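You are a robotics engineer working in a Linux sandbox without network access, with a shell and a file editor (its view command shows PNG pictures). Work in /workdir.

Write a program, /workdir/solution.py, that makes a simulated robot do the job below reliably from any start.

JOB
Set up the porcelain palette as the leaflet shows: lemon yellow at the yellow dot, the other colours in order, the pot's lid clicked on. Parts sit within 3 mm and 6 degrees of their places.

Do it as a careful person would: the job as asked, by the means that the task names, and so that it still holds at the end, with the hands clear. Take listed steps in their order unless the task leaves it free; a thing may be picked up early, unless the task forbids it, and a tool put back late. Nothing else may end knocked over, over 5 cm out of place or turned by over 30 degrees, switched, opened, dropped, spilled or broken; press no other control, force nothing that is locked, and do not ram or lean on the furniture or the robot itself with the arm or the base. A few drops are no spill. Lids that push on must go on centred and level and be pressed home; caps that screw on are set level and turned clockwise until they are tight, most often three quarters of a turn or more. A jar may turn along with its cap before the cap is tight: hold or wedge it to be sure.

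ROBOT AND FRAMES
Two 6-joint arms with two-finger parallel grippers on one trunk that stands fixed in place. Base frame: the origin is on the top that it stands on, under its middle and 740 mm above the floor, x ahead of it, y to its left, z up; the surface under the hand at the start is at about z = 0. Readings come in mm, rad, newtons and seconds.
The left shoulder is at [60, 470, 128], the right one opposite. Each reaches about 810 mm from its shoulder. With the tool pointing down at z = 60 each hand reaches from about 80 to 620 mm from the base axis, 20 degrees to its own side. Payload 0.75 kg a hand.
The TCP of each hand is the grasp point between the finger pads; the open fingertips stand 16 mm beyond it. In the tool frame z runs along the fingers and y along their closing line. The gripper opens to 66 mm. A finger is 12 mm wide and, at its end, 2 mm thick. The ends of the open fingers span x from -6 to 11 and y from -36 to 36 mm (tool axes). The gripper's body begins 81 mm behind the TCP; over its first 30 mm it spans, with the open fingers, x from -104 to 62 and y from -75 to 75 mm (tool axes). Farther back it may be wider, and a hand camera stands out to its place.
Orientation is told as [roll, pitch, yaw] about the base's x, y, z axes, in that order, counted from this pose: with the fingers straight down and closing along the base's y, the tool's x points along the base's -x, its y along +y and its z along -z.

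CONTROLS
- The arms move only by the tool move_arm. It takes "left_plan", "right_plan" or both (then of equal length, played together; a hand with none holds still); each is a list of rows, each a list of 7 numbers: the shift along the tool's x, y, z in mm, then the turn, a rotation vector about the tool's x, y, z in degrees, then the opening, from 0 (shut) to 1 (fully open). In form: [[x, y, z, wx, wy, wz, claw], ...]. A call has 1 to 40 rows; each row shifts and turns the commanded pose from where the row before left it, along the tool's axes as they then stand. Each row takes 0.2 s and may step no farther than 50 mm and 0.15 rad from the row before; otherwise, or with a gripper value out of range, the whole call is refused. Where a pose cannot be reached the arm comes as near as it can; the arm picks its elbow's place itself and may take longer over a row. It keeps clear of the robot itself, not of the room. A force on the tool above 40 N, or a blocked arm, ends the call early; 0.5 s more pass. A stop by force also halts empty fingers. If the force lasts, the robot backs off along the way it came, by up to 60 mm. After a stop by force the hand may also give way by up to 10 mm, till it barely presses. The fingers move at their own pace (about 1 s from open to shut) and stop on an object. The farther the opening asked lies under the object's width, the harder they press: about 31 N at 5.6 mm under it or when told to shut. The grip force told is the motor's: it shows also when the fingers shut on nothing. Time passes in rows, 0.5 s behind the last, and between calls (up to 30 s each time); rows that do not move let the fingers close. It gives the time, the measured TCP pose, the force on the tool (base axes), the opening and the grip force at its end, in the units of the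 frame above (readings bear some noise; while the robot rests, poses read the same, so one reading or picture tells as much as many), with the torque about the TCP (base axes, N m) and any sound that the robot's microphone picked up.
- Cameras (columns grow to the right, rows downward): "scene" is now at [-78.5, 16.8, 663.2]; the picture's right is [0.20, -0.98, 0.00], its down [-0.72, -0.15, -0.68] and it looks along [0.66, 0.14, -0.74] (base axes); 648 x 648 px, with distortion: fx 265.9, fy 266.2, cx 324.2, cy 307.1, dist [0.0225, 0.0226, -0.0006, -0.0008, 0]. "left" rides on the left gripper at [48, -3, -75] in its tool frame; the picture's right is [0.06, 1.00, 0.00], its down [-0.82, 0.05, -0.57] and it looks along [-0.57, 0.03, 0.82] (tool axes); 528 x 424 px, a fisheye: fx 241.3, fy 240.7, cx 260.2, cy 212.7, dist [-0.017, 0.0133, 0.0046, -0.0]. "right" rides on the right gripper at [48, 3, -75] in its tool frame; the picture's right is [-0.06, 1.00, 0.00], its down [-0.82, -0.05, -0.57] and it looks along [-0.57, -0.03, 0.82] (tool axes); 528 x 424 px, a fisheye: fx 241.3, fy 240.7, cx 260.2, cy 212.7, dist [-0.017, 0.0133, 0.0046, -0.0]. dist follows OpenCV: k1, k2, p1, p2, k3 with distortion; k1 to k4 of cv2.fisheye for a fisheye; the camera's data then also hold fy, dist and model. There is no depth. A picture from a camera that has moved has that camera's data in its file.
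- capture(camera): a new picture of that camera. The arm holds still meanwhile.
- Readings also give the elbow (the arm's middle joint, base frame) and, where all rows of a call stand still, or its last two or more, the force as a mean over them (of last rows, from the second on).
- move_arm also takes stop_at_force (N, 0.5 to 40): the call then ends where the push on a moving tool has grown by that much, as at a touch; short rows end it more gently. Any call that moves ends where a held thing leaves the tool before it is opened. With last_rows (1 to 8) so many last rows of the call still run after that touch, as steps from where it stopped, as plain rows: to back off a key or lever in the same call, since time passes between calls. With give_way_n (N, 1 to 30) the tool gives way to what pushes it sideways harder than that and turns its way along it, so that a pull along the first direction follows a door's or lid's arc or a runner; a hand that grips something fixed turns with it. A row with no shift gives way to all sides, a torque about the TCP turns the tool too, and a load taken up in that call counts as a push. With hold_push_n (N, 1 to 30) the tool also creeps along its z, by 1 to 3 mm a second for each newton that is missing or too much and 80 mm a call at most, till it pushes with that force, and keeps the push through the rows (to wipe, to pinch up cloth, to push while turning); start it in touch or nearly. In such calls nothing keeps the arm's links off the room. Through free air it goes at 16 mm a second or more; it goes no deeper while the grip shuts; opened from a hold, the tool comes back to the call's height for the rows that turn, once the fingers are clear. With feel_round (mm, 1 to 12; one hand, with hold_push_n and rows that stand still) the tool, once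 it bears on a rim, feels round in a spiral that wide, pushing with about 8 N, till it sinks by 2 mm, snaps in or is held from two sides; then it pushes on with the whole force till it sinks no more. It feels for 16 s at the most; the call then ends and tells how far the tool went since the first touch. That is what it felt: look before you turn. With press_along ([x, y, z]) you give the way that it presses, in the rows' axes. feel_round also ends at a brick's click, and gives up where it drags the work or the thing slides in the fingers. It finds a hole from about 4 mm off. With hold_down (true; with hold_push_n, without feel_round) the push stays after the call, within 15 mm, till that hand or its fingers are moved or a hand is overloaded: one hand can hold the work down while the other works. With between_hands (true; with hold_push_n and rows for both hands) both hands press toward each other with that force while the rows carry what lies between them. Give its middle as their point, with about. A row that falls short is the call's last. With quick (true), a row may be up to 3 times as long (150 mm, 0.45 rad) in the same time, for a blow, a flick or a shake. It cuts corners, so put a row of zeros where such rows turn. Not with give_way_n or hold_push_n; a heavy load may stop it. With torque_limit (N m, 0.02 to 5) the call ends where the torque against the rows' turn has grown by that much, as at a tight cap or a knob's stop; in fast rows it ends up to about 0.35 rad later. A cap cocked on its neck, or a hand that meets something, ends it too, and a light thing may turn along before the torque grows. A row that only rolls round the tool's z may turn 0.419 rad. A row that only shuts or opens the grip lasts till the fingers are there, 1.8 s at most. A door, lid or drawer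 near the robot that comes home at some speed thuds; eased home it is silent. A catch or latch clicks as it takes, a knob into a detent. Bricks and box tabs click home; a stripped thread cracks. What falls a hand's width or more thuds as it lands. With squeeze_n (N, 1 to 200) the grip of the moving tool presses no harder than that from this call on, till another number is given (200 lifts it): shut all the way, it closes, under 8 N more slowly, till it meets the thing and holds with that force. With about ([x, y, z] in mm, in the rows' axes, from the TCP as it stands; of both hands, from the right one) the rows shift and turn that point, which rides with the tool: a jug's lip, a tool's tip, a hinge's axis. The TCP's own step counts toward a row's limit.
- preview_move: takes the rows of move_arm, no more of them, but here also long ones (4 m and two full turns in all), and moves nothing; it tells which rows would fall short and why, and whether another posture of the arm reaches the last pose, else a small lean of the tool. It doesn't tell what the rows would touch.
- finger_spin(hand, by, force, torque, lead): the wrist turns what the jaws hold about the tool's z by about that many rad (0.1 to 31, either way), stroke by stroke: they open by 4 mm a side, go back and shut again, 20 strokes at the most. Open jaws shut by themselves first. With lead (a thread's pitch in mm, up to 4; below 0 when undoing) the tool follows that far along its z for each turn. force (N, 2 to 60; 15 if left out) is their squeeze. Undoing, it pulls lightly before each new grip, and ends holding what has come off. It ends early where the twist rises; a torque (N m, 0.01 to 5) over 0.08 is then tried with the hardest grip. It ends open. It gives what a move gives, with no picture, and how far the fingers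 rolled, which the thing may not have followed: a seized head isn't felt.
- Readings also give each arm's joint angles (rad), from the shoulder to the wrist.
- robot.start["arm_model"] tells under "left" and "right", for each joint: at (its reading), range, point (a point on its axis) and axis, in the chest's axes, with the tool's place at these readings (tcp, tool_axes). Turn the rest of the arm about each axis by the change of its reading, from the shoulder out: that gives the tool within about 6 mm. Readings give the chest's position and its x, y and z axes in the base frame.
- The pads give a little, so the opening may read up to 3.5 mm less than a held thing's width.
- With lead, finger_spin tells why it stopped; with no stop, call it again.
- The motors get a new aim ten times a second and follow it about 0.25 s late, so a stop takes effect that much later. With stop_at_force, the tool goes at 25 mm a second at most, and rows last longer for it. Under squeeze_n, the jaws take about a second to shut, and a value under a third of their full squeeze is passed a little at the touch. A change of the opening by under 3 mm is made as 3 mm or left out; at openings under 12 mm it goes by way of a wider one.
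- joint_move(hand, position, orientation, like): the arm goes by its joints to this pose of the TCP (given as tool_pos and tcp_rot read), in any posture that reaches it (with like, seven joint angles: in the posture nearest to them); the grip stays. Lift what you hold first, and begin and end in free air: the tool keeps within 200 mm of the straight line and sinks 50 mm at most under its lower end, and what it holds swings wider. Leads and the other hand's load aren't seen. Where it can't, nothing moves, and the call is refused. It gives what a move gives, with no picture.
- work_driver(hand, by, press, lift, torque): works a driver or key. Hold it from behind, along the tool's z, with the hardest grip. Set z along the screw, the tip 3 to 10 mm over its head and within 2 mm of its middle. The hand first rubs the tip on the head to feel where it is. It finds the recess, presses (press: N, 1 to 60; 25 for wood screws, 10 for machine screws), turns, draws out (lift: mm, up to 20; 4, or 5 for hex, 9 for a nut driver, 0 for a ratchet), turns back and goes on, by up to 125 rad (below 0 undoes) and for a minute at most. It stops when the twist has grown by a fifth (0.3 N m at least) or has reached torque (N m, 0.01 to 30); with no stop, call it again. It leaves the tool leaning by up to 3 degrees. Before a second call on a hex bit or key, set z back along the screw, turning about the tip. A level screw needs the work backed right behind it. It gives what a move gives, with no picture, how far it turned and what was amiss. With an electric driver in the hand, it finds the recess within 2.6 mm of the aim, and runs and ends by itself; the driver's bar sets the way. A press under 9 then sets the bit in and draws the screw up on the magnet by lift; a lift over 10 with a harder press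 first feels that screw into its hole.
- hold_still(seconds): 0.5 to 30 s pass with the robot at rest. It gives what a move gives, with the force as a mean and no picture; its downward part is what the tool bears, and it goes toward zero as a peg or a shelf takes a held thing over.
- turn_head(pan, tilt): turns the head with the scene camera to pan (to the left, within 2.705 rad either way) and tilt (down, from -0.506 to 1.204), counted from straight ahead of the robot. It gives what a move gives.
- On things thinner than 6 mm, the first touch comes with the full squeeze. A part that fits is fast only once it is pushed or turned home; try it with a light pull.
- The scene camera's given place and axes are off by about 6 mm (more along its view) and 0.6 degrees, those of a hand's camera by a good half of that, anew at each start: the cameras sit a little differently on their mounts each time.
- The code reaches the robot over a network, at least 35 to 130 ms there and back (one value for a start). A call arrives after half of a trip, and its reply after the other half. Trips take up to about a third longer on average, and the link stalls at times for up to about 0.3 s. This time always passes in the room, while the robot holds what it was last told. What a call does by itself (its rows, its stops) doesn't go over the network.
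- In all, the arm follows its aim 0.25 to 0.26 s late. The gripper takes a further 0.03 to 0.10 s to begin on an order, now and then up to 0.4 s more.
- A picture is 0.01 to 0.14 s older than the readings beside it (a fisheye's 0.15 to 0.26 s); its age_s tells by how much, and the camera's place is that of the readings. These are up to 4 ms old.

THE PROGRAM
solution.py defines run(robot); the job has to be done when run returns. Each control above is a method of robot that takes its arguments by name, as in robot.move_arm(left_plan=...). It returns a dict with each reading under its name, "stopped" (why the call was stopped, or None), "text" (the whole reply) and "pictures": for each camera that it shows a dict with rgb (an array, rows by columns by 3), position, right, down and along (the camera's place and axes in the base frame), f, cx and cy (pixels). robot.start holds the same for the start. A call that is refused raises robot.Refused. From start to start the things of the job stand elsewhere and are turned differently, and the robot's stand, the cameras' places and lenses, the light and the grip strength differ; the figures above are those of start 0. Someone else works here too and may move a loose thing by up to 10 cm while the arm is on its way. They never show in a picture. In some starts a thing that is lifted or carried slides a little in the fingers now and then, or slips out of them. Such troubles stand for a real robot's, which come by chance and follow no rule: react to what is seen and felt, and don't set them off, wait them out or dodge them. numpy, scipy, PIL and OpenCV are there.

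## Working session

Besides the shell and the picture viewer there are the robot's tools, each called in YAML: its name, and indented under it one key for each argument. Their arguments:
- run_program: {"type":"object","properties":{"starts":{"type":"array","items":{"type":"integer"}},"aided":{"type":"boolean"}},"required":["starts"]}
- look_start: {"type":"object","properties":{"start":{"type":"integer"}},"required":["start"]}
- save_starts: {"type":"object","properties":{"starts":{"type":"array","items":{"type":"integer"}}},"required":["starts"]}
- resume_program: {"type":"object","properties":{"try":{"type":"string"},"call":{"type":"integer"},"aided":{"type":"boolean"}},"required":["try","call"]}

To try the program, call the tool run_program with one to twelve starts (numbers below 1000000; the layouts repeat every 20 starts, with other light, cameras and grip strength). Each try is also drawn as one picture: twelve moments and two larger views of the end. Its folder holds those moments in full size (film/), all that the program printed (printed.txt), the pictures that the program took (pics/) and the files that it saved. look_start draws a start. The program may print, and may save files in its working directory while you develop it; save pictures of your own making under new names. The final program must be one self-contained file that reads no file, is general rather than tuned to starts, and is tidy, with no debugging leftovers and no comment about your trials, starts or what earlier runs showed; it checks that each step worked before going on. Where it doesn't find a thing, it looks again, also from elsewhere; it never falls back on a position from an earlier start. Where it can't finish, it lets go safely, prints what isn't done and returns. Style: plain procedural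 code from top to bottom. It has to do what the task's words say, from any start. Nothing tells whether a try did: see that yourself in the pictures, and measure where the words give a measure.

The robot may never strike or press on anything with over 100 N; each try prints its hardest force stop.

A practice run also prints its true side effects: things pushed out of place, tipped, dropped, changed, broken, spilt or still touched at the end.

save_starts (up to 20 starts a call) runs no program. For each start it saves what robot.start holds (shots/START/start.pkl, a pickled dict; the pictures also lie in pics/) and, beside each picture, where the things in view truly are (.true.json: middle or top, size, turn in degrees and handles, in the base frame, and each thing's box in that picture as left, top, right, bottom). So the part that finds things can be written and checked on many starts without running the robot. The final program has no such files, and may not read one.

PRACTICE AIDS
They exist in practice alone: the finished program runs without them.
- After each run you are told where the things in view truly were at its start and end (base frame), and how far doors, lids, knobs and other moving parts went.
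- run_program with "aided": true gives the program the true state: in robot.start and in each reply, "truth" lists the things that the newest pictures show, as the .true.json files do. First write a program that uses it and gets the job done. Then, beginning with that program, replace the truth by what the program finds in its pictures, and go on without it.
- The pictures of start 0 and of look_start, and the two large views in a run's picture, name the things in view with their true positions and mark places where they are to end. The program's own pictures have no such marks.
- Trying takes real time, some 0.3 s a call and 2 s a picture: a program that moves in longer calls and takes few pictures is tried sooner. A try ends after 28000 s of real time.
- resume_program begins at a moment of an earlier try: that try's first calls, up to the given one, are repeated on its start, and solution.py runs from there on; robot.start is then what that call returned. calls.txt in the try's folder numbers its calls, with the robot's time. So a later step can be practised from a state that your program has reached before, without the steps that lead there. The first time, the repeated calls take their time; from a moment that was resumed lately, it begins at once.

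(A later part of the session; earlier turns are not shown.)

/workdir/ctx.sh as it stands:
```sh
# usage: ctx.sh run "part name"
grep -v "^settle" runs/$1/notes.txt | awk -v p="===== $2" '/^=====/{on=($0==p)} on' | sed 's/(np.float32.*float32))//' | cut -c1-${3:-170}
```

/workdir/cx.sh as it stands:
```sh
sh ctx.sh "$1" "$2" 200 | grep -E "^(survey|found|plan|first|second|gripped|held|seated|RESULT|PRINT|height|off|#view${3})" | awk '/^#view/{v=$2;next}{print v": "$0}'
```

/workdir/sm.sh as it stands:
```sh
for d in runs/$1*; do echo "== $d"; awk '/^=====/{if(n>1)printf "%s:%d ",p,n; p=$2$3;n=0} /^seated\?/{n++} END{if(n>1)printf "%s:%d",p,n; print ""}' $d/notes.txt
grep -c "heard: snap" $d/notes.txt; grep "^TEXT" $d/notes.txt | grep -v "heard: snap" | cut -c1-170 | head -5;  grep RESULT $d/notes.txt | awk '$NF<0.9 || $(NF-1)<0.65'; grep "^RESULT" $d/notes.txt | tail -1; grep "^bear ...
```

run_program:
  starts: [16,18,19]

```text
start 16: the program ran to its end; ended at 1808 s after 926 calls; force stops 0; side effects: none; picture: runs/029_start16/film.png
truly, at the start (base frame, mm): porcelain palette middle [300.0, 88.0, 7.0], turned -84.0 degrees; lemon yellow paint well middle [323.0, 396.0, 14.0], turned -92.0 degrees; ochre paint well middle [241.0, -309.0, 14.0], turned -92.0 degrees; orange paint well middle [231.0, 474.0, 14.0], turned -82.0 degrees; scarlet paint well middle [329.0, -312.0, 14.0], turned 83.0 degrees; rose paint well middle [239.0, 310.0, 14.0], turned -87.0 degrees; violet paint well middle [246.0, -146.0, 14.0], turned -87.0 degrees; ultramarine paint well middle [334.0, -148.0, 14.0], turned 83.0 degrees; turquoise paint well middle [326.0, 314.0, 14.0], turned 93.0 degrees; sap green paint well middle [235.0, 392.0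, 14.0], turned 98.0 degrees; burnt sienna paint well middle [244.0, -228.0, 14.0], turned 83.0 degrees; slate grey paint well middle [319.0, 478.0, 14.0], turned 93.0 degrees; lamp black paint well middle [332.0, -230.0, 14.0], turned -87.0 degrees; small mixing cup middle [407.0, 482.0, 14.0], turned -87.0 degrees; small mixing cup middle [414.0, 318.0, 14.0], turned -87.0 degrees; small mixing cup middle [422.0, -151.0, 14.0], turned -92.0 degrees
truly, at the end (base frame, mm): porcelain palette middle [299.0, 88.0, 7.0], turned -85.0 degrees; lemon yellow paint well middle [224.0, 81.0, 18.0], turned 96.0 degrees; ochre paint well middle [231.0, 120.0, 18.0], turned 65.0 degrees; orange paint well middle [256.0, 149.0, 18.0], turned 35.0 degrees; scarlet paint well middle [291.0, 163.0, 18.0], turned 5.0 degrees; rose paint well middle [330.0, 157.0, 18.0], turned -25.0 degrees; violet paint well middle [360.0, 131.0, 18.0], turned -55.0 degrees; ultramarine paint well middle [374.0, 95.0, 18.0], turned -84.0 degrees; turquoise paint well middle [368.0, 56.0, 18.0], turned -115.0 degrees; sap green paint well middle [343.0, 26.0, 18.0], turned -144.0 degrees; burnt sienna paint well middle [306.0, 12.0, 18.0], turned -174.0 degrees; slate grey paint well middle [268.0, 20.0, 18.0], turned 155.0 degrees; lamp black paint well middle [238.0, 44.0, 18.0], turned 125.0 degrees; small mixing cup middle [390.0, 198.0, 18.0], turned -80.0 degrees; small mixing cup middle [190.0, 178.0, 18.0], turned -73.0 degrees; small mixing cup middle [409.0, -4.0, 18.0], turned -31.0 degrees
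orange: stopped in row 5 (left hand): the held thing left the tool; the commanded pose is now the measured one
violet: does not sit in its place
The palette is set up.

start 18: the program ran to its end; ended at 1484 s after 773 calls; force stops 0; side effects: none; picture: runs/029_start18/film.png
truly, at the start (base frame, mm): porcelain palette middle [333.0, 71.0, 7.0], turned -93.0 degrees; lemon yellow paint well middle [329.0, 403.0, 14.0], turned -97.0 degrees; ochre paint well middle [248.0, -324.0, 14.0], turned -84.0 degrees; orange paint well middle [244.0, 488.0, 14.0], turned -87.0 degrees; scarlet paint well middle [336.0, -315.0, 14.0], turned 91.0 degrees; rose paint well middle [238.0, 325.0, 14.0], turned -92.0 degrees; violet paint well middle [232.0, -161.0, 14.0], turned -79.0 degrees; ultramarine paint well middle [320.0, -152.0, 14.0], turned 91.0 degrees; turquoise paint well middle [326.0, 321.0, 14.0], turned 88.0 degrees; sap green paint well middle [241.0, 407.0, 14.0], turned 93.0 degrees; burnt sienna paint well middle [240.0, -242.0, 14.0], turned 91.0 degrees; slate grey paint well middle [332.0, 485.0, 14.0], turned 88.0 degrees; lamp black paint well middle [328.0, -234.0, 14.0], turned -79.0 degrees; small mixing cup middle [420.0, 482.0, 14.0], turned -92.0 degrees; small mixing cup middle [414.0, 318.0, 14.0], turned -92.0 degrees; small mixing cup middle [407.0, -143.0, 14.0], turned -84.0 degrees
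truly, at the end (base frame, mm): porcelain palette middle [333.0, 71.0, 7.0], turned -93.0 degrees; lemon yellow paint well middle [258.0, 75.0, 18.0], turned 87.0 degrees; ochre paint well middle [270.0, 112.0, 18.0], turned 57.0 degrees; orange paint well middle [299.0, 138.0, 18.0], turned 27.0 degrees; scarlet paint well middle [337.0, 146.0, 18.0], turned -3.0 degrees; rose paint well middle [373.0, 134.0, 18.0], turned -33.0 degrees; violet paint well middle [400.0, 105.0, 18.0], turned -63.0 degrees; ultramarine paint well middle [408.0, 66.0, 18.0], turned -93.0 degrees; turquoise paint well middle [395.0, 30.0, 18.0], turned -123.0 degrees; sap green paint well middle [367.0, 4.0, 18.0], turned -153.0 degrees; burnt sienna paint well middle [328.0, -4.0, 18.0], turned 177.0 degrees; slate grey paint well middle [292.0, 8.0, 18.0], turned 147.0 degrees; lamp black paint well middle [266.0, 36.0, 18.0], turned 117.0 degrees; small mixing cup middle [438.0, 167.0, 18.0], turned 87.0 degrees; small mixing cup middle [237.0, 178.0, 18.0], turned -3.0 degrees; small mixing cup middle [227.0, -24.0, 18.0], turned -83.0 degrees
The palette is set up.

start 19: the program ran to its end; ended at 1689 s after 858 calls; force stops 0; side effects: none; picture: runs/029_start19/film.png
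truly, at the start (base frame, mm): porcelain palette middle [331.0, 42.0, 7.0], turned -91.0 degrees; lemon yellow paint well middle [322.0, 342.0, 14.0], turned -91.0 degrees; ochre paint well middle [244.0, -359.0, 14.0], turned -90.0 degrees; orange paint well middle [228.0, 417.0, 14.0], turned -81.0 degrees; scarlet paint well middle [332.0, -359.0, 14.0], turned 85.0 degrees; rose paint well middle [240.0, 254.0, 14.0], turned -86.0 degrees; violet paint well middle [244.0, -195.0, 14.0], turned -85.0 degrees; ultramarine paint well middle [332.0, -195.0, 14.0], turned 85.0 degrees; turquoise paint well middle [328.0, 260.0, 14.0], turned 94.0 degrees; sap green paint well middle [234.0, 335.0, 14.0], turned 99.0 degrees; burnt sienna paint well middle [244.0, -277.0, 14.0], turned 85.0 degrees; slate grey paint well middle [316.0, 424.0, 14.0], turned 94.0 degrees; lamp black paint well middle [332.0, -277.0, 14.0], turned -85.0 degrees; small mixing cup middle [403.0, 430.0, 14.0], turned -86.0 degrees; small mixing cup middle [415.0, 267.0, 14.0], turned -86.0 degrees; small mixing cup middle [420.0, -195.0, 14.0], turned -90.0 degrees
truly, at the end (base frame, mm): porcelain palette middle [330.0, 42.0, 7.0], turned -91.0 degrees; lemon yellow paint well middle [255.0, 44.0, 18.0], turned 89.0 degrees; ochre paint well middle [266.0, 81.0, 18.0], turned 59.0 degrees; orange paint well middle [293.0, 108.0, 18.0], turned 29.0 degrees; scarlet paint well middle [332.0, 118.0, 18.0], turned -1.0 degrees; rose paint well middle [369.0, 107.0, 18.0], turned -31.0 degrees; violet paint well middle [396.0, 78.0, 18.0], turned -62.0 degrees; ultramarine paint well middle [406.0, 41.0, 18.0], turned -91.0 degrees; turquoise paint well middle [394.0, 3.0, 18.0],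 turned -121.0 degrees; sap green paint well middle [366.0, -24.0, 18.0], turned -151.0 degrees; burnt sienna paint well middle [328.0, -33.0, 18.0], turned 179.0 degrees; slate grey paint well middle [291.0, -21.0, 18.0], turned 149.0 degrees; lamp black paint well middle [264.0, 6.0, 18.0], turned 119.0 degrees; small mixing cup middle [231.0, 146.0, 18.0], turned 4.0 degrees; small mixing cup middle [433.0, 141.0, 18.0], turned 96.0 degrees; small mixing cup middle [227.0, -56.0, 18.0], turned -91.0 degrees
cup 2: does not sit in its place
The palette is set up.
```

```bash
cd /workdir && sh sm.sh 029; sh cx.sh 029_start16 violet "|palette|off" | head -60; sh cx.sh 029_start19 "cup 2" "|palette|off" | head -60
```

```text
== runs/029_start16
violet:2 cup4:2 
1
TEXT 185 move_arm stopped in row 5 (left hand): the held thing left the tool; the commanded pose is now the measured one ['stopped in row 5 (left hand): the held thing le
RESULT sap green [ 1.1  0.5 -0.5  0.5 -0.7  0. ] 104 0.93 0.88
RESULT lid [ 0.3 -1.3 -2.1  0.4  0.7  0. ] 47 0.90 0.91
bear 11 0.00 [-1.3  0.8 -0.7] [4.45, -6.15, 11.97]
== runs/029_start18

1
RESULT lid [-0.7 -0.1 -0.5  0.1 -0.  -0. ] 44 0.85 1.00
bear 17 0.00 [-1.1  2.7 -2.4] [0.52, -0.99, 13.97]
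== runs/029_start19
turquoise:2 cup2:3 
1
RESULT burnt sienna [ 0.2  0.4 -0.2  0.2  1.1  0.1] 101 0.90 0.88
RESULT cup 2 [1.1 0.4 2.4 0.4 0.3 0. ] 80 0.91 0.80
RESULT pot [-0.2  0.  -2.6  0.1  0.3  0. ] 60 0.94 0.85
RESULT lid [-0.2 -0.1 -0.5 -0.   0.  -0. ] 45 0.87 1.00
bear 17 0.00 [-0.9  1.6 -1.2] [2.75, -3.43, 15.86]
77: survey [302.8  86.2] 5.27  13 13 1.28
77: plan left 5.48 True [  0. -28.   0.]
78: found -0.24 {'violet': 1.19, 'burnt sienna': 1.02, 'ultramarine': 0.81}
78: first [ 248.  -134.6    2.2] [6.3 5.9 2.4] [ 2.8 -1.6] -86.07 105 0.94
78: plan left 4.47 True [  0. -28.   0.]
79: second [ 250.5 -135.8    3.9] [ 3.7 -0.8] -86.49 107 0.96 30.00
79: gripped 49.10 32.80
80: held [-0.2 -0.1  0.7 -0.1  0.1 -0.2] [33, 68] 0.91 49.10
81: held [-0.7  0.2  0.4 -0.  -0.1 -0.4] [50, 54] 0.67 49.10
81: palette [ 6.3  5.5 -4.5 -0.4  2.7  2.4] 355 0.82
82: held [-0.1  0.1  0.2  0.1 -0.5 -0.4] [51, 51] 0.68 49.10
82: palette [ 2.3 -1.6  1.6 -0.1 -0.   0.2] 199 0.69
82: off [-1.9 -1.2  0.2  0.1  0.2 -0.3]
83: held [-0.2  0.2  0.2 -0.3 -0.5 -0.6] [56, 55] 0.75 49.10
83: palette [-0.7  0.5 -0.2  0.1  0.1 -0.1] 217 0.72
83: off [ 1.   1.2  3.   0.1 -0.3  0.5]
84: held [-0.2  0.1  0.1  0.1 -0.2 -0.1] [56, 56] 0.75 49.10
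84: palette [ 1.2  0.6 -0.1  0.2  0.1  0.2] 158 0.78
84: off [-0.9 -1.2 -0.4 -0.1 -0.1  0.2]
85: held [-0.2  0.1  0.1  0.  -0.3 -0.1] [53, 57] 0.71 49.10
85: palette [-0.   0.1 -0.2 -0.1  0.  -0. ] 151 0.77
85: off [ 0.3 -0.5 -1.   0.  -0.  -0.1]
85: height 3.48
85: height 0.88
85: height 0.38
86: held [-0.  -0.1  0.1  0.1 -0.1  0.3] [59, 63] 0.79 49.10
86: palette [ 1.   0.1  0.1  0.2 -0.   0.1] 124 0.77
86: seated? [-1.   0.5  0.4  0.1 -0.2 -0.1]
87: palette [-2.  -0.8 -0.  -0.2  0.  -0.2] 251 0.78
87: RESULT violet [-2.5 -0.4  1.5 -0.3  1.1  0.6] 83 0.74 0.99
87: PRINT violet: does not sit in its place
88: survey [302.8  86.3] 5.29  13 13 0.96
88: plan left 3.18 True [0. 0. 0.]
89: found 8.41 {'violet': 0.73}
89: first [353.9 135.9   9.1] [-5.1 -6.3  0.7] [3.5 0. ] -52.54 104 0.93
89: plan left 0.86 True [0. 0. 0.]
90: second [356.7 137.   10.5] [4.5 0.2] -52.34 106 0.95 13.26
90: gripped 49.10 31.80
91: held [ 0.8 -0.2  1.1  1.1 -0.1  0.2] [9, 53] 0.63 49.10
92: held [-0.1  0.2  0.2  0.7  0.1  0.3] [51, 54] 0.61 49.10
92: palette [ 0.7  2.2  2.5 -0.1  3.8  1.9] 308 0.73
93: held [-0.1  0.1  0.5  1.2  0.   0.4] [47, 56] 0.57 49.10
93: palette [ 1.4 -0.7  1.  -0.5 -0.2 -0.1] 309 0.73
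93: off [-0.1 -1.3  1.1  0.1  0.2  0.2]
94: held [-0.   0.2  0.   0.4  0.1  0.3] [54, 55] 0.65 49.10
94: palette [ 1.5  0.4 -0.1  0.1 -0.2  0. ] 256 0.70
94: off [-0.1 -1.3  0.9 -0.2  0.  -0.3]
95: held [-0.1  0.1  0.1  0.5  0.3  0.2] [53, 56] 0.64 49.10
95: palette [-0.  -0.1  0.3 -0.1 -0.1  0. ] 250 0.73
95: off [-1.7  0.4 -1.4 -0.1  0.4 -0.1]
96: held [-0.2 -0.   0.3  0.4  0.5  0.2] [53, 57] 0.64 49.10
96: palette [ 0.1  0.  -0.1 -0.1  0.   0. ] 253 0.70
96: off [-0.3 -0.4  0.1 -0.1  0.2 -0. ]
96: height 4.79
96: height 2.19
96: height 0.69
97: held [0.  0.2 0.  0.4 0.2 0.2] [56, 59] 0.67 49.10
97: palette [ 0.6 -0.  -0.1  0.1 -0.1  0.1] 223 0.73
97: seated? [-1.  -0.4  0.8 -0.1 -0.2  0.2]
98: palette [-2.  -0.3  0.1  0.   0.4 -0.2] 338 0.75
150: survey [338.9  45.9] -1.04  5 5 1.01
150: plan left 0.00 True [  0.   0. -90.]
151: found 7.43 {'pot': 0.41, 'cup 2': 0.61}
151: first [401.4 424.1   3.3] [-8.9 -3.1 -4.1] [1.8 1.1] 0.01 97 0.93
151: plan left -1.00 True [  0.   0. -90.]
152: second [402.6 425.4   5.3] [-0.1  4.1] 0.07 93 0.89 30.00
152: gripped 42.90 25.60
153: held [-0.1  2.5  0.9  0.6 -0.7  0. ] [21, 70] 0.89 42.90
154: held [-0.1 -0.5  0.9 -0.9  0.8 -0. ] [44, 58] 0.56 42.90
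154: palette [-6.2  3.9 -5.3 -1.4  1.6 -0.6] 266 0.78
155: held [-0.  -0.5  0.9 -1.4  0.2  0. ] [48, 60] 0.61 42.90
155: palette [ 1.9 -0.   0.1 -0.1 -0.3  0.3] 193 0.74
155: off [ 0.4  1.6  1.4  0.2 -0.1 -0.6]
156: held [-0.1 -0.5  0.8 -1.4  0.6 -0. ] [53, 62] 0.67 42.90
156: palette [ 0.8  1.   0.1 -0.1 -0.2  0.1] 139 0.75
156: off [-1.2  1.3  0.3  0.2 -0.2 -0.1]
157: held [-0.1 -0.5  0.8 -1.5  0.5 -0. ] [53, 61] 0.67 42.90
157: palette [-0.3 -1.  -1.6 -0.5 -0.1  0.1] 160 0.83
157: off [ 2.4 -1.1  1.9  0.1 -0.5 -0.2]
158: held [-0.2 -0.6  0.9 -1.6  0.7 -0. ] [48, 62] 0.61 42.90
158: palette [ 0.4  0.4  0.5  0.1 -0.1 -0. ] 140 0.75
158: off [-0.1  0.8 -0.8  0.3  0.2  0.2]
158: height 4.54
158: height 1.54
158: height 0.94
159: held [ 0.  -0.6  1.2 -1.6  0.  -0. ] [38, 62] 0.81 42.90 SLID [ 0.  -0.6  1.2 -1.6  0.  -0. ]
159: palette [ 0.3  0.1 -0.7 -0.2 -0.1  0.2] 128 0.78
159: seated? [ 1.1 -1.   2.9 -1.5 -0.2 -0.2]
160: held [-0.1 -0.2  0.2 -1.1 -0.2 -0. ] [63, 63] 0.82 42.90
160: palette [-0.4 -0.8 -0.4 -0.1  0.  -0.1] 150 0.80
160: off [ 0.5 -0.4  1.7 -0.2  0.   0.2]
160: height 3.24
160: height 2.94
160: height 2.84
160: height 2.64
160: height 2.54
160: height 2.44
161: held [-0.   0.5 -0.  -0.7  0.4 -0. ] [36, 49] 0.47 42.90
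161: palette [ 0.8  0.1  0.1 -0.1  0.   0.2] 125 0.78
161: seated? [ 0.4 -1.3  2.4 -0.1  0.  -0.3]
162: palette [-1.5 -0.4  0.5  0.3  0.  -0.3] 179 0.82
162: RESULT cup 2 [1.1 0.4 2.4 0.4 0.3 0. ] 80 0.91 0.80
162: PRINT cup 2: does not sit in its place
163: survey [338.8  46. ] -1.11  4 5 0.61
163: plan left 0.00 True [0. 0. 0.]
164: found 11.53 {'cup 2': 0.77}
164: first [223.1 142.7   9.1] [-3.1 -1.5 -2.5] [3.2 1.3] -1.05 100 0.96
164: plan left -1.00 True [0. 0. 0.]
165: second [226.  143.7   9.6] [4.  1.5] -1.05 91 0.88 16.45
165: gripped 42.60 25.70
166: held [ 1.6 -0.1  0.3 -1.  -1.   0. ] [26, 65] 0.82 42.60
167: held [ 0.1 -0.   0.  -0.1 -0.3 -0. ] [65, 65] 0.82 42.60
167: palette [ 2.4  1.   2.6 -1.8  2.  -0.7] 226 0.90
168: held [ 0.1 -0.  -0.1 -0.2 -0.2 -0. ] [66, 64] 0.84 42.60
168: palette [ 1.5  0.3 -0.  -0.3 -0.5  0.3] 181 0.90
168: off [-0.7  0.5 -0.6  0.4  0.5 -0.3]
169: held [ 0.  -0.  -0.  -0.1 -0.   0. ] [68, 68] 0.86 42.60
169: palette [ 1.1  1.2 -0.2  0.1 -0.  -0. ] 131 0.95
169: off [-0.9 -1.  -0.  -0.1 -0.   0.2]
170: held [ 0.1  0.  -0.1 -0.1 -0.1 -0. ] [67, 67] 0.85 42.60
```

```bash
cd /workdir && sh cx.sh 029_start16 orange "|palette|off" | head -70; sh cx.sh 029_start18 pot | head; grep -h "^plan" runs/029_start16/notes.txt | sort -k3 -n -r | head; grep -h "^plan" runs/029_start18/notes.txt | sort -k3 -n -r | head
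```

```text
26: survey [303.1  86. ] 5.27  16 16 1.13
26: plan left 7.80 False [  7.9   7.9 -89.8]
27: found 5.20 {'orange': 0.98, 'slate grey': 0.71, 'sap green': 0.7}
27: first [228.7 462.3   4. ] [ 0.5 -3.2 -1.2] [-0.9  1.4] -80.75 113 0.94
27: plan left 6.80 False [  7.9   7.9 -89.8]
28: second [229.8 465.1   5.1] [0.2 3.3] -80.19 107 0.99 30.00
28: gripped 37.20 32.90
29: held [ 0.1  2.1  0.9 -0.1 -0.4 -0.2] [5, 75] 0.99 37.20
30: survey [303.2  86.1] 5.26  16 16 0.89
30: plan left 3.98 True [ 0. 10.  0.]
31: found 1.55 {'orange': 0.83}
31: first [106.4  10.3   0.5] [-5.8  3.6 -1.1] [ 1.6 -1.1] -90.00 109 0.97
31: plan left 8.13 False [  7.9   7.9 -89.8]
32: found 0.47 {'orange': 0.77}
32: first [106.9   6.8   2.1] [ 0.5 -3.5  1.7] [ 2.5 -0.6] -90.09 109 0.91
32: plan left 4.02 False [  7.9   7.9 -89.8]
33: second [109.7   6.5   2.4] [ 3.1 -0.4] -89.69 114 0.95 30.00
33: gripped 37.00 33.00
34: held [ 0.1  2.   0.6  0.1 -0.1  0.4] [20, 69] 0.88 37.00
35: survey [303.2  86.1] 5.27  16 16 0.94
35: plan left 4.00 True [ 0. 10.  0.]
36: found 2.73 {'orange': 0.9}
36: first [100.7   7.4   0.3] [-6.2  2.6 -2.4] [ 1.6 -1.3] -89.74 109 0.97
36: plan left 8.57 False [  7.9   7.9 -89.8]
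37: found 0.35 {'orange': 0.75}
37: first [101.4   4.4   1. ] [ 0.8 -3.   0.6] [ 1.4 -0.6] -90.08 113 0.94
37: plan left 4.55 False [  7.9   7.9 -89.8]
38: second [104.2   3.7   1.9] [ 2.8 -0.7] -89.50 119 0.99 30.00
38: gripped 38.00 33.20
38: PRINT orange: stopped in row 5 (left hand): the held thing left the tool; the commanded pose is now the measured one
39: survey [303.2  86.1] 5.27  16 16 1.02
39: plan right 8.23 False [  7.9   7.9 -89.8]
40: found 4.29 {'orange': 0.89}
40: first [110.9 -10.4  -1.4] [ 3.9 -1.5 -5.7] [-1.6  0.7] -84.45 115 0.96
40: plan right 7.22 False [  7.9   7.9 -89.8]
41: second [111.3  -9.2  -0.6] [-0.4  1.5] -84.67 114 0.95 30.00
41: gripped 38.20 32.80
42: held [ 0.1  0.5  0.8 -0.1 -0.6 -1.4] [23, 69] 0.85 38.20
43: survey [303.1  86. ] 5.27  16 16 0.95
43: plan left 3.74 True [ 0. 10.  0.]
44: found 6.85 {'orange': 0.87}
44: first [117.6  16.8  -1.7] [15.2  4.4 -8.6] [ 1.  -0.5] -87.72 107 0.96
44: plan left 2.73 True [ 0. 10.  0.]
45: second [121.   15.7   0.6] [ 2.4 -2.5] -87.02 104 0.93 30.00
45: gripped 49.10 32.50
46: held [ 1.2 -0.   0.8  0.1  0.5  0.4] [27, 77] 0.91 49.10
47: held [ 0.   0.1 -0.1  0.1 -0.   0.1] [64, 64] 0.75 49.10
47: palette [-1.3 -1.7  0.8 -0.9  3.4  1.9] 445 0.87
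48: held [-0.   0.  -0.  -0.  -0.   0.1] [69, 70] 0.81 49.10
48: palette [ 1.5 -0.6  1.1 -0.3 -0.1  0.2] 378 0.87
48: off [-0.8  2.5 -1.2  0.4  0.  -0.4]
49: held [ 0.   0.1 -0.1  0.1 -0.   0.1] [73, 72] 0.86 49.10
49: palette [ 0.3  0.  -0.1  0.1 -0.  -0. ] 374 0.85
49: off [-0.4  0.8 -1.   0.3 -0.1 -0.2]
50: held [-0.  -0.   0.  -0.1 -0.   0.1] [74, 74] 0.87 49.10
50: palette [ 1.2  0.2  0.2 -0.  -0.1  0.2] 326 0.84
50: off [-0.2  0.  -0.5 -0.2  0.  -0.1]
50: height 2.04
50: height 0.34
51: held [-0.1 -0.  -0.1 -0.3  0.3  0. ] [77, 77] 0.91 49.10
51: palette [ 0.8  0.3  0.1 -0.  -0.1  0. ] 295 0.82
51: seated? [ 0.2  0.6  0.3 -0.   0.2  0.3]
52: palette [-2.1 -0.9  0.1 -0.   0.2 -0.3] 424 0.87
52: RESULT orange [ 0.2 -0.1 -0.2  0.1  0.1 -0. ] 90 0.80 1.01
170: survey [328.5  79.2] -3.17  2 2 0.88
170: plan left 0.00 True [0. 0. 0.]
171: found 4.92 {'pot': 1.07}
171: first [417.7 401.6   6. ] [9.3 9.5 1. ] [-0.9 -0.5] -0.00 81 1.00
171: plan left -0.98 True [0. 0. 0.]
172: second [417.2 400.4   6.5] [-0.9 -0.4] -0.00 78 1.00 30.00
172: gripped 49.00 21.40
173: held [-0.7  0.3  0.3 -0.   0.2  0. ] [27, 62] 0.97 49.00
174: held [ 0.3  0.1 -0.3  0.1 -0.2 -0. ] [40, 39] 0.62 49.00
175: held [-0.1  0.  -0.1  0.1  0.2  0. ] [47, 47] 0.73 49.00
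plan left 8.57 False [  7.9   7.9 -89.8]
plan right 8.23 False [  7.9   7.9 -89.8]
plan left 8.13 False [  7.9   7.9 -89.8]
plan left 7.80 False [  7.9   7.9 -89.8]
plan right 7.22 False [  7.9   7.9 -89.8]
plan left 6.80 False [  7.9   7.9 -89.8]
plan left 5.48 True [  0. -28.   0.]
plan right 4.57 False [ 0. 10.  0.]
plan left 4.55 False [  7.9   7.9 -89.8]
plan left 4.47 True [  0. -28.   0.]
plan left 5.88 True [  15.7    0.  -179.3]
plan right 5.24 False [0. 0. 0.]
plan right 4.66 False [  -0.   -0. -180.]
plan right 4.01 False [0. 0. 0.]
plan right 4.01 False [0. 0. 0.]
plan left 3.91 True [ 0. 10.  0.]
plan right 3.88 False [0. 0. 0.]
plan left 3.80 True [  15.7    0.  -179.3]
plan right 3.67 False [  -0.   -0. -180.]
plan right 3.01 False [0. 0. 0.]
```

View /workdir/runs/029_start16/film.png

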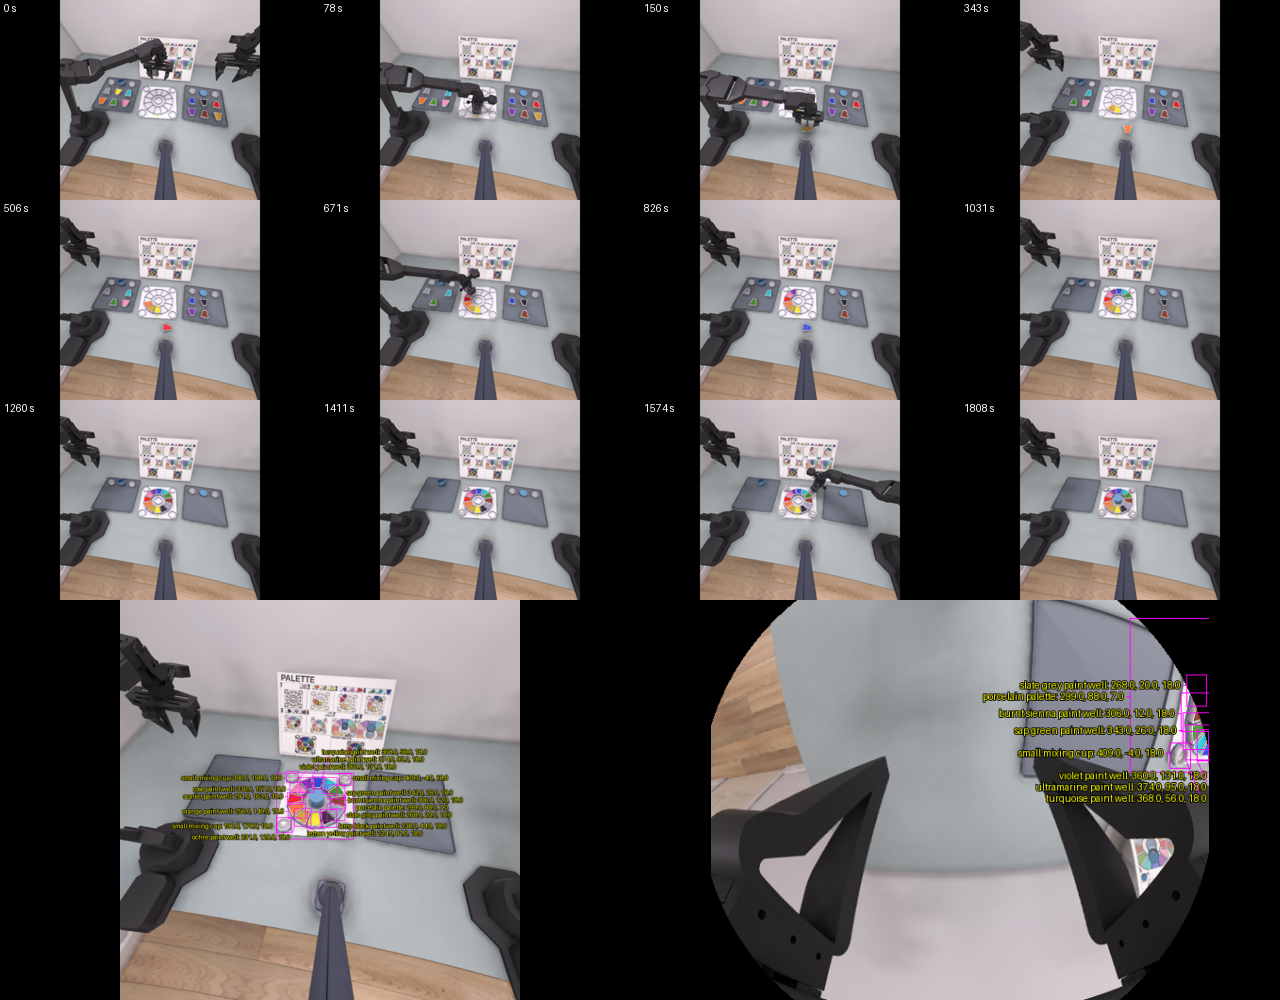

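```bash
cd /workdir && ls shots/16 shots/16/pics; cat shots/16/pics/*scene*.true.json | head -c 2500; grep -l "list_plans\|choose_plan" t*.py; cat t46.py
```

```text
shots/16:
pics
start.pkl

shots/16/pics:
000_left.json
000_left.png
000_left.true.json
000_right.json
000_right.png
000_right.true.json
000_scene.json
000_scene.png
000_scene.true.json
{"time_s": 0.0, "things": [{"name": "porcelain palette", "centre": [300.0, 88.0, 7.0], "size": [258.0, 258.0, 14.0], "yaw": -84.0, "tilt": 0, "foot_top_z": [0.0, 14.0], "box": [253, 278, 378, 387]}, {"name": "lemon yellow paint well", "centre": [323.0, 396.0, 14.0], "size": [49.0, 50.0, 20.0], "yaw": -92.0, "tilt": 0, "foot_top_z": [4.0, 24.0], "box": [178, 286, 203, 310]}, {"name": "ochre paint well", "centre": [241.0, -309.0, 14.0], "size": [49.0, 50.0, 20.0], "yaw": -92.0, "tilt": 0, "foot_top_z": [4.0, 24.0], "box": [496, 362, 524, 392]}, {"name": "orange paint well", "centre": [231.0, 474.0, 14.0], "size": [49.0, 50.0, 20.0], "yaw": -82.0, "tilt": 0, "foot_top_z": [4.0, 24.0], "box": [126, 316, 153, 340]}, {"name": "scarlet paint well", "centre": [329.0, -312.0, 14.0], "size": [49.0, 50.0, 20.0], "yaw": 83.0, "tilt": 0, "foot_top_z": [4.0, 24.0], "box": [492, 327, 520, 354]}, {"name": "rose paint well", "centre": [239.0, 310.0, 14.0], "size": [49.0, 50.0, 20.0], "yaw": -87.0, "tilt": 0, "foot_top_z": [4.0, 24.0], "box": [202, 323, 226, 348]}, {"name": "violet paint well", "centre": [246.0, -146.0, 14.0], "size": [49.0, 50.0, 20.0], "yaw": -87.0, "tilt": 0, "foot_top_z": [4.0, 24.0], "box": [414, 349, 438, 376]}, {"name": "ultramarine paint well", "centre": [334.0, -148.0, 14.0], "size": [49.0, 50.0, 20.0], "yaw": 83.0, "tilt": 0, "foot_top_z": [4.0, 24.0], "box": [414, 314, 438, 341]}, {"name": "turquoise paint well", "centre":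 [326.0, 314.0, 14.0], "size": [49.0, 50.0, 20.0], "yaw": 93.0, "tilt": 0, "foot_top_z": [4.0, 24.0], "box": [209, 291, 231, 314]}, {"name": "sap green paint well", "centre": [235.0, 392.0, 14.0], "size": [49.0, 50.0, 20.0], "yaw": 98.0, "tilt": 0, "foot_top_z": [4.0, 24.0], "box": [159, 319, 184, 344]}, {"name": "burnt sienna paint well", "centre": [244.0, -228.0, 14.0], "size": [49.0, 50.0, 20.0], "yaw": 83.0, "tilt": 0, "foot_top_z": [4.0, 24.0], "box": [453, 356, 482, 386]}, {"name": "slate grey paint well", "centre": [319.0, 478.0, 14.0], "size": [49.0, 50.0, 20.0], "yaw": 93.0, "tilt": 0, "foot_top_z": [4.0, 24.0], "box": [138, 285, 164, 307]}, {"name": "lamp black paint well", "centre": [332.0, -230.0, 14.0], "size": [49.0, 50.0, 20.0], "yaw": -87.0, "tilt": 0, "foot_top_z": [4.0, 24.0], "box": [452, 320, 477, 346]}, {"name": "small mixing cup", "centre": [407.0, 482.0, 14.0], "size": [44.0, 44.0, 20.0], "yaw": -87.0, "tilt": 0, "foot_top_z": [4.0, 24.0], "box": [157, 258, 178, 276]}, {"name": "small mixing cup", "centre"t13.py
from dev import *
ims=[]
for s in(15,16,17,18):
    L,view=open_run(f'028_start{s}');V=[l[1] for l in L if l[0]=='view']
    i=[k for k,p in enumerate(V) if p['model']!='fisheye' and abs(p['along'][1]-V[2]['along'][1])<.3][-1]
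    v=view(i);g=grid_of(560,-560,60,540,18)[::-1,::-1].transpose(1,0,2)
    g=cv2.resize(g,None,fx=2,fy=2);rgb=colours_at(v,g)[0];ims.append(np.clip(rgb,0,255).astype(np.uint8)[:,150:-150,::-1].copy());print(s,i,len(V))
mont(ims,'v/a.png',2)
```

```bash
cd /workdir && for s in 15 16 17 18; do echo "== $s"; awk '/^=====/{if(d)print d, "| ", r; d="";r=""} /^DROP/{d=$0} /^first/{if(d&&!f[d]++){r=r" "$0}} /^PRINT/{if($0!~/purpose/)r=r" !"} END{print d,"| ",r}' runs/028_start$s/notes.txt | sed 's/  */ /g' | cut -c1-170; done
```

```text
== 15
DROP lemon yellow 13 28 [291.9 223. 77.7] | first [306.3 234.4 -0.9] [ 0.7 -1.9 -6.4] [-3.7 -5.2] 177.36 93 0.83
DROP ochre 7 20 [222.4 55.6 63.4] | first [198.1 48.5 -1.2] [-1.8 10.2 -1.8] [-1.2 -1.1] 132.44 101 0.90
DROP orange 11 15 [313.1 141.3 61. ] | first [311.3 145.5 5.4] [-2.1 0.8 3.4] [-2.1 -2. ] 30.25 102 0.91
DROP scarlet 10 13 [348.8 156.1 61.9] | first [351.4 163.2 11.4] [-5.8 -4.2 9.1] [-1.7 -1.6] 6.27 95 0.85
DROP rose 6 15 [325.5 216.1 56.8] | first [321. 227.8 9.3] [-1.4 1.4 10.2] [13.7 -8.2] -49.82 95 0.85
DROP violet 10 15 [415.8 123.3 65.1] | ! ! ! !
DROP ultramarine 3 17 [200.4 -52.3 67.8] | first [170.9 -57.8 -2.9] [-1.5 3.1 -3.5] [-2.5 -1.5] -79.52 100 0.89 ! ! ! !
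DROP turquoise 16 32 [374.9 159. 58.1] | first [378.3 207.6 9.1] [-4.1 -2.9 5.2] [4. 1.7] 106.50 50 0.45 !
DROP sap green 3 26 [203.6 33.6 69.4] | first [188.4 39.6 2.5] [-5.1 -1.6 -2. ] [-2.9 -1.1] -13.19 110 0.98
DROP burnt sienna 10 18 [332.4 -42.8 65.9] | first [322.3 -66.4 13.1] [-2.9 2.6 6. ] [-0.3 1.5] 153.41 98 0.88
DROP slate grey 19 22 [321.9 11.9 59.1] | first [322. 14.3 7.3] [-3. -1.3 4.4] [-1.2 -1. ] 149.79 93 0.83
DROP lamp black 10 26 [317.1 -97.7 67. ] | first [ 320.6 -122.6 6.2] [ 1.4 0.4 -0.9] [-1.1 -0.7] -148.87 109 0.97
DROP cup 1 10 19 [433.9 275.5 80.4] | first [406.4 316.7 2.7] [ 3.2 5.3 -2.9] [-2.2 -1.9] 0.00 88 0.85
DROP cup 2 30 40 [273.7 193.7 59.5] | ! ! first [ 429.8 -148.1 4.6] [-6.9 0.4 -1.5] [-1.6 0.6] -0.00 98 0.94
DROP cup 4 10 16 [454. -34.5 67.7] | first [441. -63.8 3.6] [ 1.3 2.3 -1. ] [-0.8 -0. ] -0.00 102 0.98
DROP pot 10 16 [363. 107.7 60.6] | first [353.7 104.2 11.7] [ 3. 6.8 10.5] [-4.9 -2.8] 0.00 54 0.92
DROP lid 4 16 [ 397.3 -116.4 78.8] | first [ 416.3 -148.2 7.5] [-3.5 3.9 2.9] [-1.8 -0.3] 0.00 52 1.00 !
== 16
DROP lemon yellow 7 28 [288.7 296. 55.5] | ! ! ! ! !
DROP ochre 17 27 [235.2 12.5 61. ] | first [226.6 -6.4 13.5] [0.1 8.2 8.4] [2.7 0.2] 13.66 56 0.50
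DROP scarlet 8 12 [291.2 168.4 62.2] | first [280.7 164.5 12.6] [-7.8 -7.8 7.6] [10.2 3.8] 8.56 94 0.84
DROP rose 9 14 [327.7 158.2 61.6] | first [303.6 126.6 45.3] [-4.1 10.1 15.9] [-1.9 1.6] -27.61 32 0.29 ! ! ! !
DROP ultramarine 10 33 [340.5 -71.2 88.5] | first [325.9 -63.9 2.9] [ 4.2 -0.5 -2.6] [ 3.9 14.3] 137.08 99 0.98
DROP turquoise 9 23 [218.7 79.4 82.6] | first [195.8 89.8 13.4] [-2.6 -0.6 8.4] [1.3 1.5] 172.64 105 0.88
DROP sap green 6 22 [263.2 278.5 77.6] | ! ! ! ! !
DROP burnt sienna 9 19 [289.2 -81.4 61.9] | first [ 279.9 -101.5 11.1] [-3.2 3. 5.5] [-0.6 -7.7] 142.69 119 0.96
DROP slate grey 17 22 [267.6 25. 79.3] | first [266.9 63.2 13.2] [-6. 1.1 8.4] [3.8 0. ] 150.57 101 0.90
DROP lamp black 11 25 [283.8 -82.7 68. ] | first [276.8 -79.2 1.1] [ 2.9 -3.7 -10. ] [-3.4 5.1] -163.96 85 0.76
DROP cup 1 6 16 [398.8 339.1 80.4] | first [422.2 386.4 9.2] [-0.8 -0.6 6.1] [-3.6 4.3] -0.01 45 0.43
DROP cup 2 14 41 [326.7 269.9 79.3] | first [331.9 274.6 7.6] [-3.3 -3.5 3.2] [ 1.7 12.7] -0.01 102 0.98
DROP cup 3 8 17 [ 280.1 -124.3 60.9] | first [ 295.8 -157.4 2.8] [-7.2 1.2 -2.8] [1.7 1.1] -0.00 91 0.88
DROP cup 4 9 14 [415.1 -9.6 62. ] | first [307. 355.9 11.5] [ 6.6 -1.6 6.4] [0.4 2.4] 0.00 13 0.12 !
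DROP pot 29 33 [300.1 94.1 58.5] | first [288.6 81.7 14.5] [-12.3 -18.4 9.7] [-0.4 0.8] -0.00 30 0.62 ! ! ! ! !
 | !
== 17
DROP lemon yellow 9 29 [278.3 71.2 84.4] | ! ! ! ! !
DROP ochre 11 25 [ 237.2 -287.5 54.7] | first [ 239.8 -311.5 8.9] [8.7 7. 5. ] [ 2.1 -13. ] -65.23 108 0.96
DROP orange 4 11 [230.5 -28.5 66.6] | ! first [219.1 7.5 1. ] [-8.5 -3.8 -1.9] [-0.8 4.4] 36.89 104 0.93
DROP scarlet 13 21 [ 314.4 -138.8 57.1] | first [ 328.9 -173.8 13.1] [-8.5 1.6 10.2] [-1.2 1.3] 35.11 95 0.85
DROP rose 10 14 [345.4 -59.5 65.7] | first [348.6 -54.6 9.8] [-5.7 2.6 7.6] [-7.2 -4.9] -24.16 102 0.91
DROP violet 11 15 [373.7 -85.7 58. ] | first [372.9 -89.3 6.5] [-6.4 0. 3.9] [-4.2 2.1] -54.92 110 0.98
DROP ultramarine 11 29 [ 364.6 -246.5 58.1] | first [ 361.9 -266.9 3. ] [-4.4 5.6 -3.1] [-2.5 -7.1] 11.10 109 0.88
DROP turquoise 4 15 [248.4 -37.7 65.5] | first [229.4 -16.4 10.9] [-7.7 2.1 9.9] [7.8 5.6] -164.04 88 0.79
DROP sap green 7 15 [ 296.5 -119.2 64.6] | first [ 289.9 -107.3 9.4] [-12.7 4.6 6.4] [ 4. -8.5] -167.42 78 0.69
DROP burnt sienna 5 18 [ 280.3 -349.9 57.1] | first [ 269.5 -380.9 6.7] [2.9 3.8 2.4] [-1.6 2.6] 116.72 101 0.90
DROP slate grey 11 14 [ 280.9 -192.9 63.3] | first [ 282.1 -193.6 15.6] [-6. 3.7 9.7] [-5. 2.] 152.85 84 0.75
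DROP lamp black 6 32 [ 318.9 -375.2 59.1] | first [ 323.5 -392. 3.5] [-6.7 -1.4 -2.6] [0.4 1. ] -43.84 112 1.00
DROP cup 1 9 16 [403. 36.9 83. ] | ! first [ 426.6 -344.1 5.2] [-4.9 9.9 1.7] [-4.2 1.8] -0.00 99 0.95
DROP cup 2 14 17 [208.4 -42.8 64. ] | ! first [204.4 -32.5 12.6] [ 5. -2. 1.7] [-3.6 -4.6] 0.01 95 0.99
DROP pot 9 13 [ 308.9 -128.5 63.6] | first [ 299.1 -124.9 13. ] [-0.6 4.5 9.6] [ 3.1 -1.2] 0.00 76 0.94
DROP lid 12 16 [ 312.3 -128.3 97.4] | ! ! ! ! ! !
== 18
DROP lemon yellow 11 30 [299.5 266.2 78. ] | first [299.6 227.9 2.1] [ 0.4 0.5 -3.6] [-0.8 -1.3] -60.43 98 0.88
DROP ochre 11 14 [274. 102. 66.7] | first [272.9 104.1 14.4] [-3.2 -1.4 7.2] [1. 8.4] 62.80 97 0.87
DROP orange 13 20 [294.9 179.3 59.8] | first [298.9 229.6 0.8] [-0.6 -0.2 -1.2] [-0.5 -0.7] 22.13 106 0.95
DROP scarlet 11 14 [340.9 140.8 64.3] | first [341.5 144.2 9.3] [3.8 1.2 3.7] [-2.6 -0.7] 0.05 97 0.87
DROP rose 10 13 [380.3 129.7 60.7] | first [378. 133.9 13.4] [-1.2 0.5 8.3] [-3.6 -5.1] -34.79 102 0.91
DROP violet 6 16 [324.3 -22.7 76.6] | first [304.7 -56.3 11.9] [0.3 6.8 2.6] [ 0.3 -11.7] -72.81 107 0.96
DROP ultramarine 3 30 [ 329.1 -122. 62.8] | first [ 323.1 -140.6 4.4] [-0.7 -0.4 0.6] [0.4 0.3] 105.08 109 0.97
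DROP turquoise 8 25 [354.3 203.9 63.7] | first [338.6 231.9 5.6] [5.7 0.2 4.8] [-2.3 6.2] 138.78 105 0.94
DROP sap green 11 22 [321.4 161.8 60.6] | first [310.3 232. 3.2] [-2.4 -1.8 -2.4] [1.5 1.5] 157.39 102 0.91
DROP burnt sienna 7 16 [299.2 -88.9 58.6] | first [ 284.3 -119.5 7.5] [-0.8 3.1 3.1] [-4.5 -2.5] 139.02 98 0.88
DROP slate grey 12 23 [306.2 174.3 82.4] | first [295. 238.6 2.4] [ 0.8 4.5 -0.8] [0.7 0.1] 118.37 96 0.86
DROP lamp black 19 28 [278.8 -6.9 62.9] | ! ! ! ! !
DROP cup 1 23 31 [440.2 181.9 84.2] | first [422.5 483.5 4.4] [ -6.5 -14. -0.5] [-1.2 -0.1] -0.00 88 0.92
DROP cup 2 37 43 [247.8 179.7 58. ] | ! ! first [ 408.9 -144. 2.4] [-3.4 3.1 -2.2] [-1.6 0.8] -0.00 103 0.99 !
DROP cup 4 6 14 [ 430.9 -126.1 57.6] | first [ 425.6 -183.6 7.8] [-1.4 -1.7 5.5] [ 0.5 19. ] -0.00 89 0.86
 | !
```

```bash
cd /workdir && grep -l "left the tool" runs/0*/notes.txt | while read f; do echo "== $f"; grep -v "^settle" $f | grep -B3 -A8 "^TEXT.*left the tool" | cut -c1-150 | grep -v "^#view\|^found"; done | head -150
```

```text
== runs/023_start3/notes.txt
gripped 49.20 32.80
held [-0.3 -0.2  0.4  0.2 -0.4 -0.4] [21, 64, 65] 0.97 49.20
TEXT 30 move_arm stopped in row 4 (left hand): the held thing left the tool; the commanded pose is now the measured one ['stopped in row 4 (left hand)
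PRINT lemon yellow: stopped in row 4 (left hand): the held thing left the tool; the commanded pose is now the measured one
survey [333.6  78.4] 4.69 (np.float32(0.8627711), 913, 0.9817204301075269, array([0.5, 0.1, 0.1, 0.1], dtype=float32)) 18 18 1.09
plan left 0.30 True [  -0.   -0. -180.]
first [310.6 388.8   6.6] [-0.3  0.3  0.5] [1.8 0.4] -97.72 85 1.00
plan left 0.03 True [  -0.   -0. -180.]
--
gripped 49.20 33.10
held [-1.1  0.2 -0.2  1.2 -0.1 -0.2] [13, 64, 64] 0.97 49.20
TEXT 49 move_arm stopped in row 6 (left hand): the held thing left the tool; the commanded pose is now the measured one ['stopped in row 6 (left hand)
PRINT lemon yellow: stopped in row 6 (left hand): the held thing left the tool; the commanded pose is now the measured one
survey [333.6  78.4] 4.68 (np.float32(0.8637968), 914, 0.9827956989247312, array([0.5, 0.1, 0.1, 0.1], dtype=float32)) 18 18 0.88
plan left 0.30 True [  -0.   -0. -180.]
first [305.3 360.7   6.2] [-1.3 -0.1 -0.3] [1.5 0.4] -114.78 85 1.00
plan left 0.07 True [  -0.   -0. -180.]
== runs/025_start1/notes.txt
held [ 0.9 -0.2 -2.2  0.8 -0.2  0.7] [39, 46, 50] 0.57 48.80
palette [-0.   0.7  0.3 -0.  -0.1  0.2] 375 0.93
off [-0.6 -0.6 -1.   0.1  0.2 -0.4]
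TEXT 108 move_arm stopped in row 11 (right hand): the held thing left the tool; the commanded pose is now the measured one ['stopped in row 11 (right 
PRINT ochre: stopped in row 11 (right hand): the held thing left the tool; the commanded pose is now the measured one
survey [ 332.2 -117.6] -4.44 (np.float32(0.87920916), 852, 0.9321663019693655, array([0.5, 0.1, 0.1, 0.1], dtype=float32)) 17 17 0.58
plan right 1.22 True [ 0. 10.  0.]
first [266.2 -75.7   5.5] [-1.7 -1.1  3.7] [0.3 1.5] 58.85 76 0.89
plan right 0.33 True [ 0. 10.  0.]
== runs/025_start2/notes.txt
second [287.2 231.2   7. ] [2.3 2.5] 82.71 83 0.98 30.00
gripped 49.10 31.10
TEXT 382 move_arm stopped in row 5 (left hand): the held thing left the tool; the commanded pose is now the measured one ['stopped in row 5 (left hand
PRINT turquoise: stopped in row 5 (left hand): the held thing left the tool; the commanded pose is now the measured one
survey [357.1  -8.7] -2.36 (np.float32(0.8591141), 768, 0.9175627240143369, array([ 0.4, -0.1, -0.1, -0.1], dtype=float32)) 11 11 0.88
plan left 4.19 False [0. 0. 0.]
first [280.9 232.5   6.6] [-0.7  0.1 -0.1] [1.  1.6] 81.65 85 1.00
plan left 3.19 False [0. 0. 0.]
--
gripped 49.10 30.90
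held [ 0.5 -0.2  0.2 -0.  -0.   0.8] [29, 67, 67] 1.00 49.10
TEXT 456 move_arm stopped in row 14 (left hand): the held thing left the tool; the commanded pose is now the measured one ['stopped in row 14 (left ha
PRINT sap green: stopped in row 14 (left hand): the held thing left the tool; the commanded pose is now the measured one
survey [357.1  -8.7] -2.36 (np.float32(0.85579604), 742, 0.9048780487804878, array([ 0.4, -0.1, -0.1, -0.1], dtype=float32)) 10 10 0.55
plan left 4.01 False [0. 0. 0.]
first [180.1 199.1  11.5] [-4.6 -4.9  3.4] [ 5.6 10.5] 14.03 77 0.91
plan left 3.01 False [0. 0. 0.]
== runs/026_start5/notes.txt
gripped 49.10 32.60
held [-0.8 -0.1  0.   0.1  0.3  0.2] [31, 63] 0.77 49.10
TEXT 190 move_arm stopped in row 12 (left hand): the held thing left the tool; the commanded pose is now the measured one ['stopped in row 12 (left ha
PRINT rose: stopped in row 12 (left hand): the held thing left the tool; the commanded pose is now the measured one
survey [349.1 -18.5] -3.26 (np.float32(0.86001426), 859, 0.9398249452954048, array([ 0.7, -0. , -0. , -0. ], dtype=float32)) 14 14 0.54
plan left 2.71 True [  0. -10.   0.]
first [381.7  28.3   9. ] [-10.4   1.1   4.8] [0.9 0.1] -33.60 108 0.96
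plan left 4.22 True [  0. -10.   0.]
== runs/027_start10/notes.txt
second [149.3   3.6   0.8] [-5.  -2.6] -94.66 100 0.89 30.00
gripped 49.10 31.40
TEXT 377 move_arm stopped in row 5 (left hand): the held thing left the tool; the commanded pose is now the measured one ['stopped in row 5 (left hand
PRINT violet: stopped in row 5 (left hand): the held thing left the tool; the commanded pose is now the measured one
survey [337.5  94.4] -1.82 (np.float32(0.8805116), 873, 0.9478827361563518, array([ 0.5, -0. , -0. , -0. ], dtype=float32)) 13 13 1.00
plan left 1.94 True [0. 0. 0.]
first [152.3   6.6  -0.4] [ 1.1 -1.1 -3.3] [-3.2 -2.5] -94.65 106 0.95
plan left 1.07 True [0. 0. 0.]
== runs/027_start14/notes.txt
gripped 49.20 26.60
held [ 0.7 -0.2  0.9  0.4 -0.3 -0.3] [19, 80, 80, 81] 0.94 49.20
TEXT 174 move_arm stopped in row 6 (right hand): the held thing left the tool; the commanded pose is now the measured one ['stopped in row 6 (right ha
PRINT scarlet: stopped in row 6 (right hand): the held thing left the tool; the commanded pose is now the measured one
survey [338.7  77.2] 2.31 (np.float32(0.9155328), 886, 0.9568034557235421, array([0.6, 0. , 0. , 0.1], dtype=float32)) 15 15 0.91
plan right 4.15 False [0. 0. 0.]
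first [ 297.3 -266.3    2.8] [2.8 0.1 0.1] [-0.2  3.3] 67.69 100 0.89
plan right 3.03 False [0. 0. 0.]
== runs/029_start16/notes.txt
second [104.2   3.7   1.9] [ 2.8 -0.7] -89.50 119 0.99 30.00
gripped 38.00 33.20
TEXT 185 move_arm stopped in row 5 (left hand): the held thing left the tool; the commanded pose is now the measured one ['stopped in row 5 (left hand
PRINT orange: stopped in row 5 (left hand): the held thing left the tool; the commanded pose is now the measured one
survey [303.2  86.1] 5.27 (np.float32(0.79748464), 903, 0.9762162162162162, array([ 0.6, -0. , -0. , -0. ], dtype=float32)) 16 16 1.02
plan right 8.23 False [  7.9   7.9 -89.8]
first [110.9 -10.4  -1.4] [ 3.9 -1.5 -5.7] [-1.6  0.7] -84.45 115 0.96
plan right 7.22 False [  7.9   7.9 -89.8]
```

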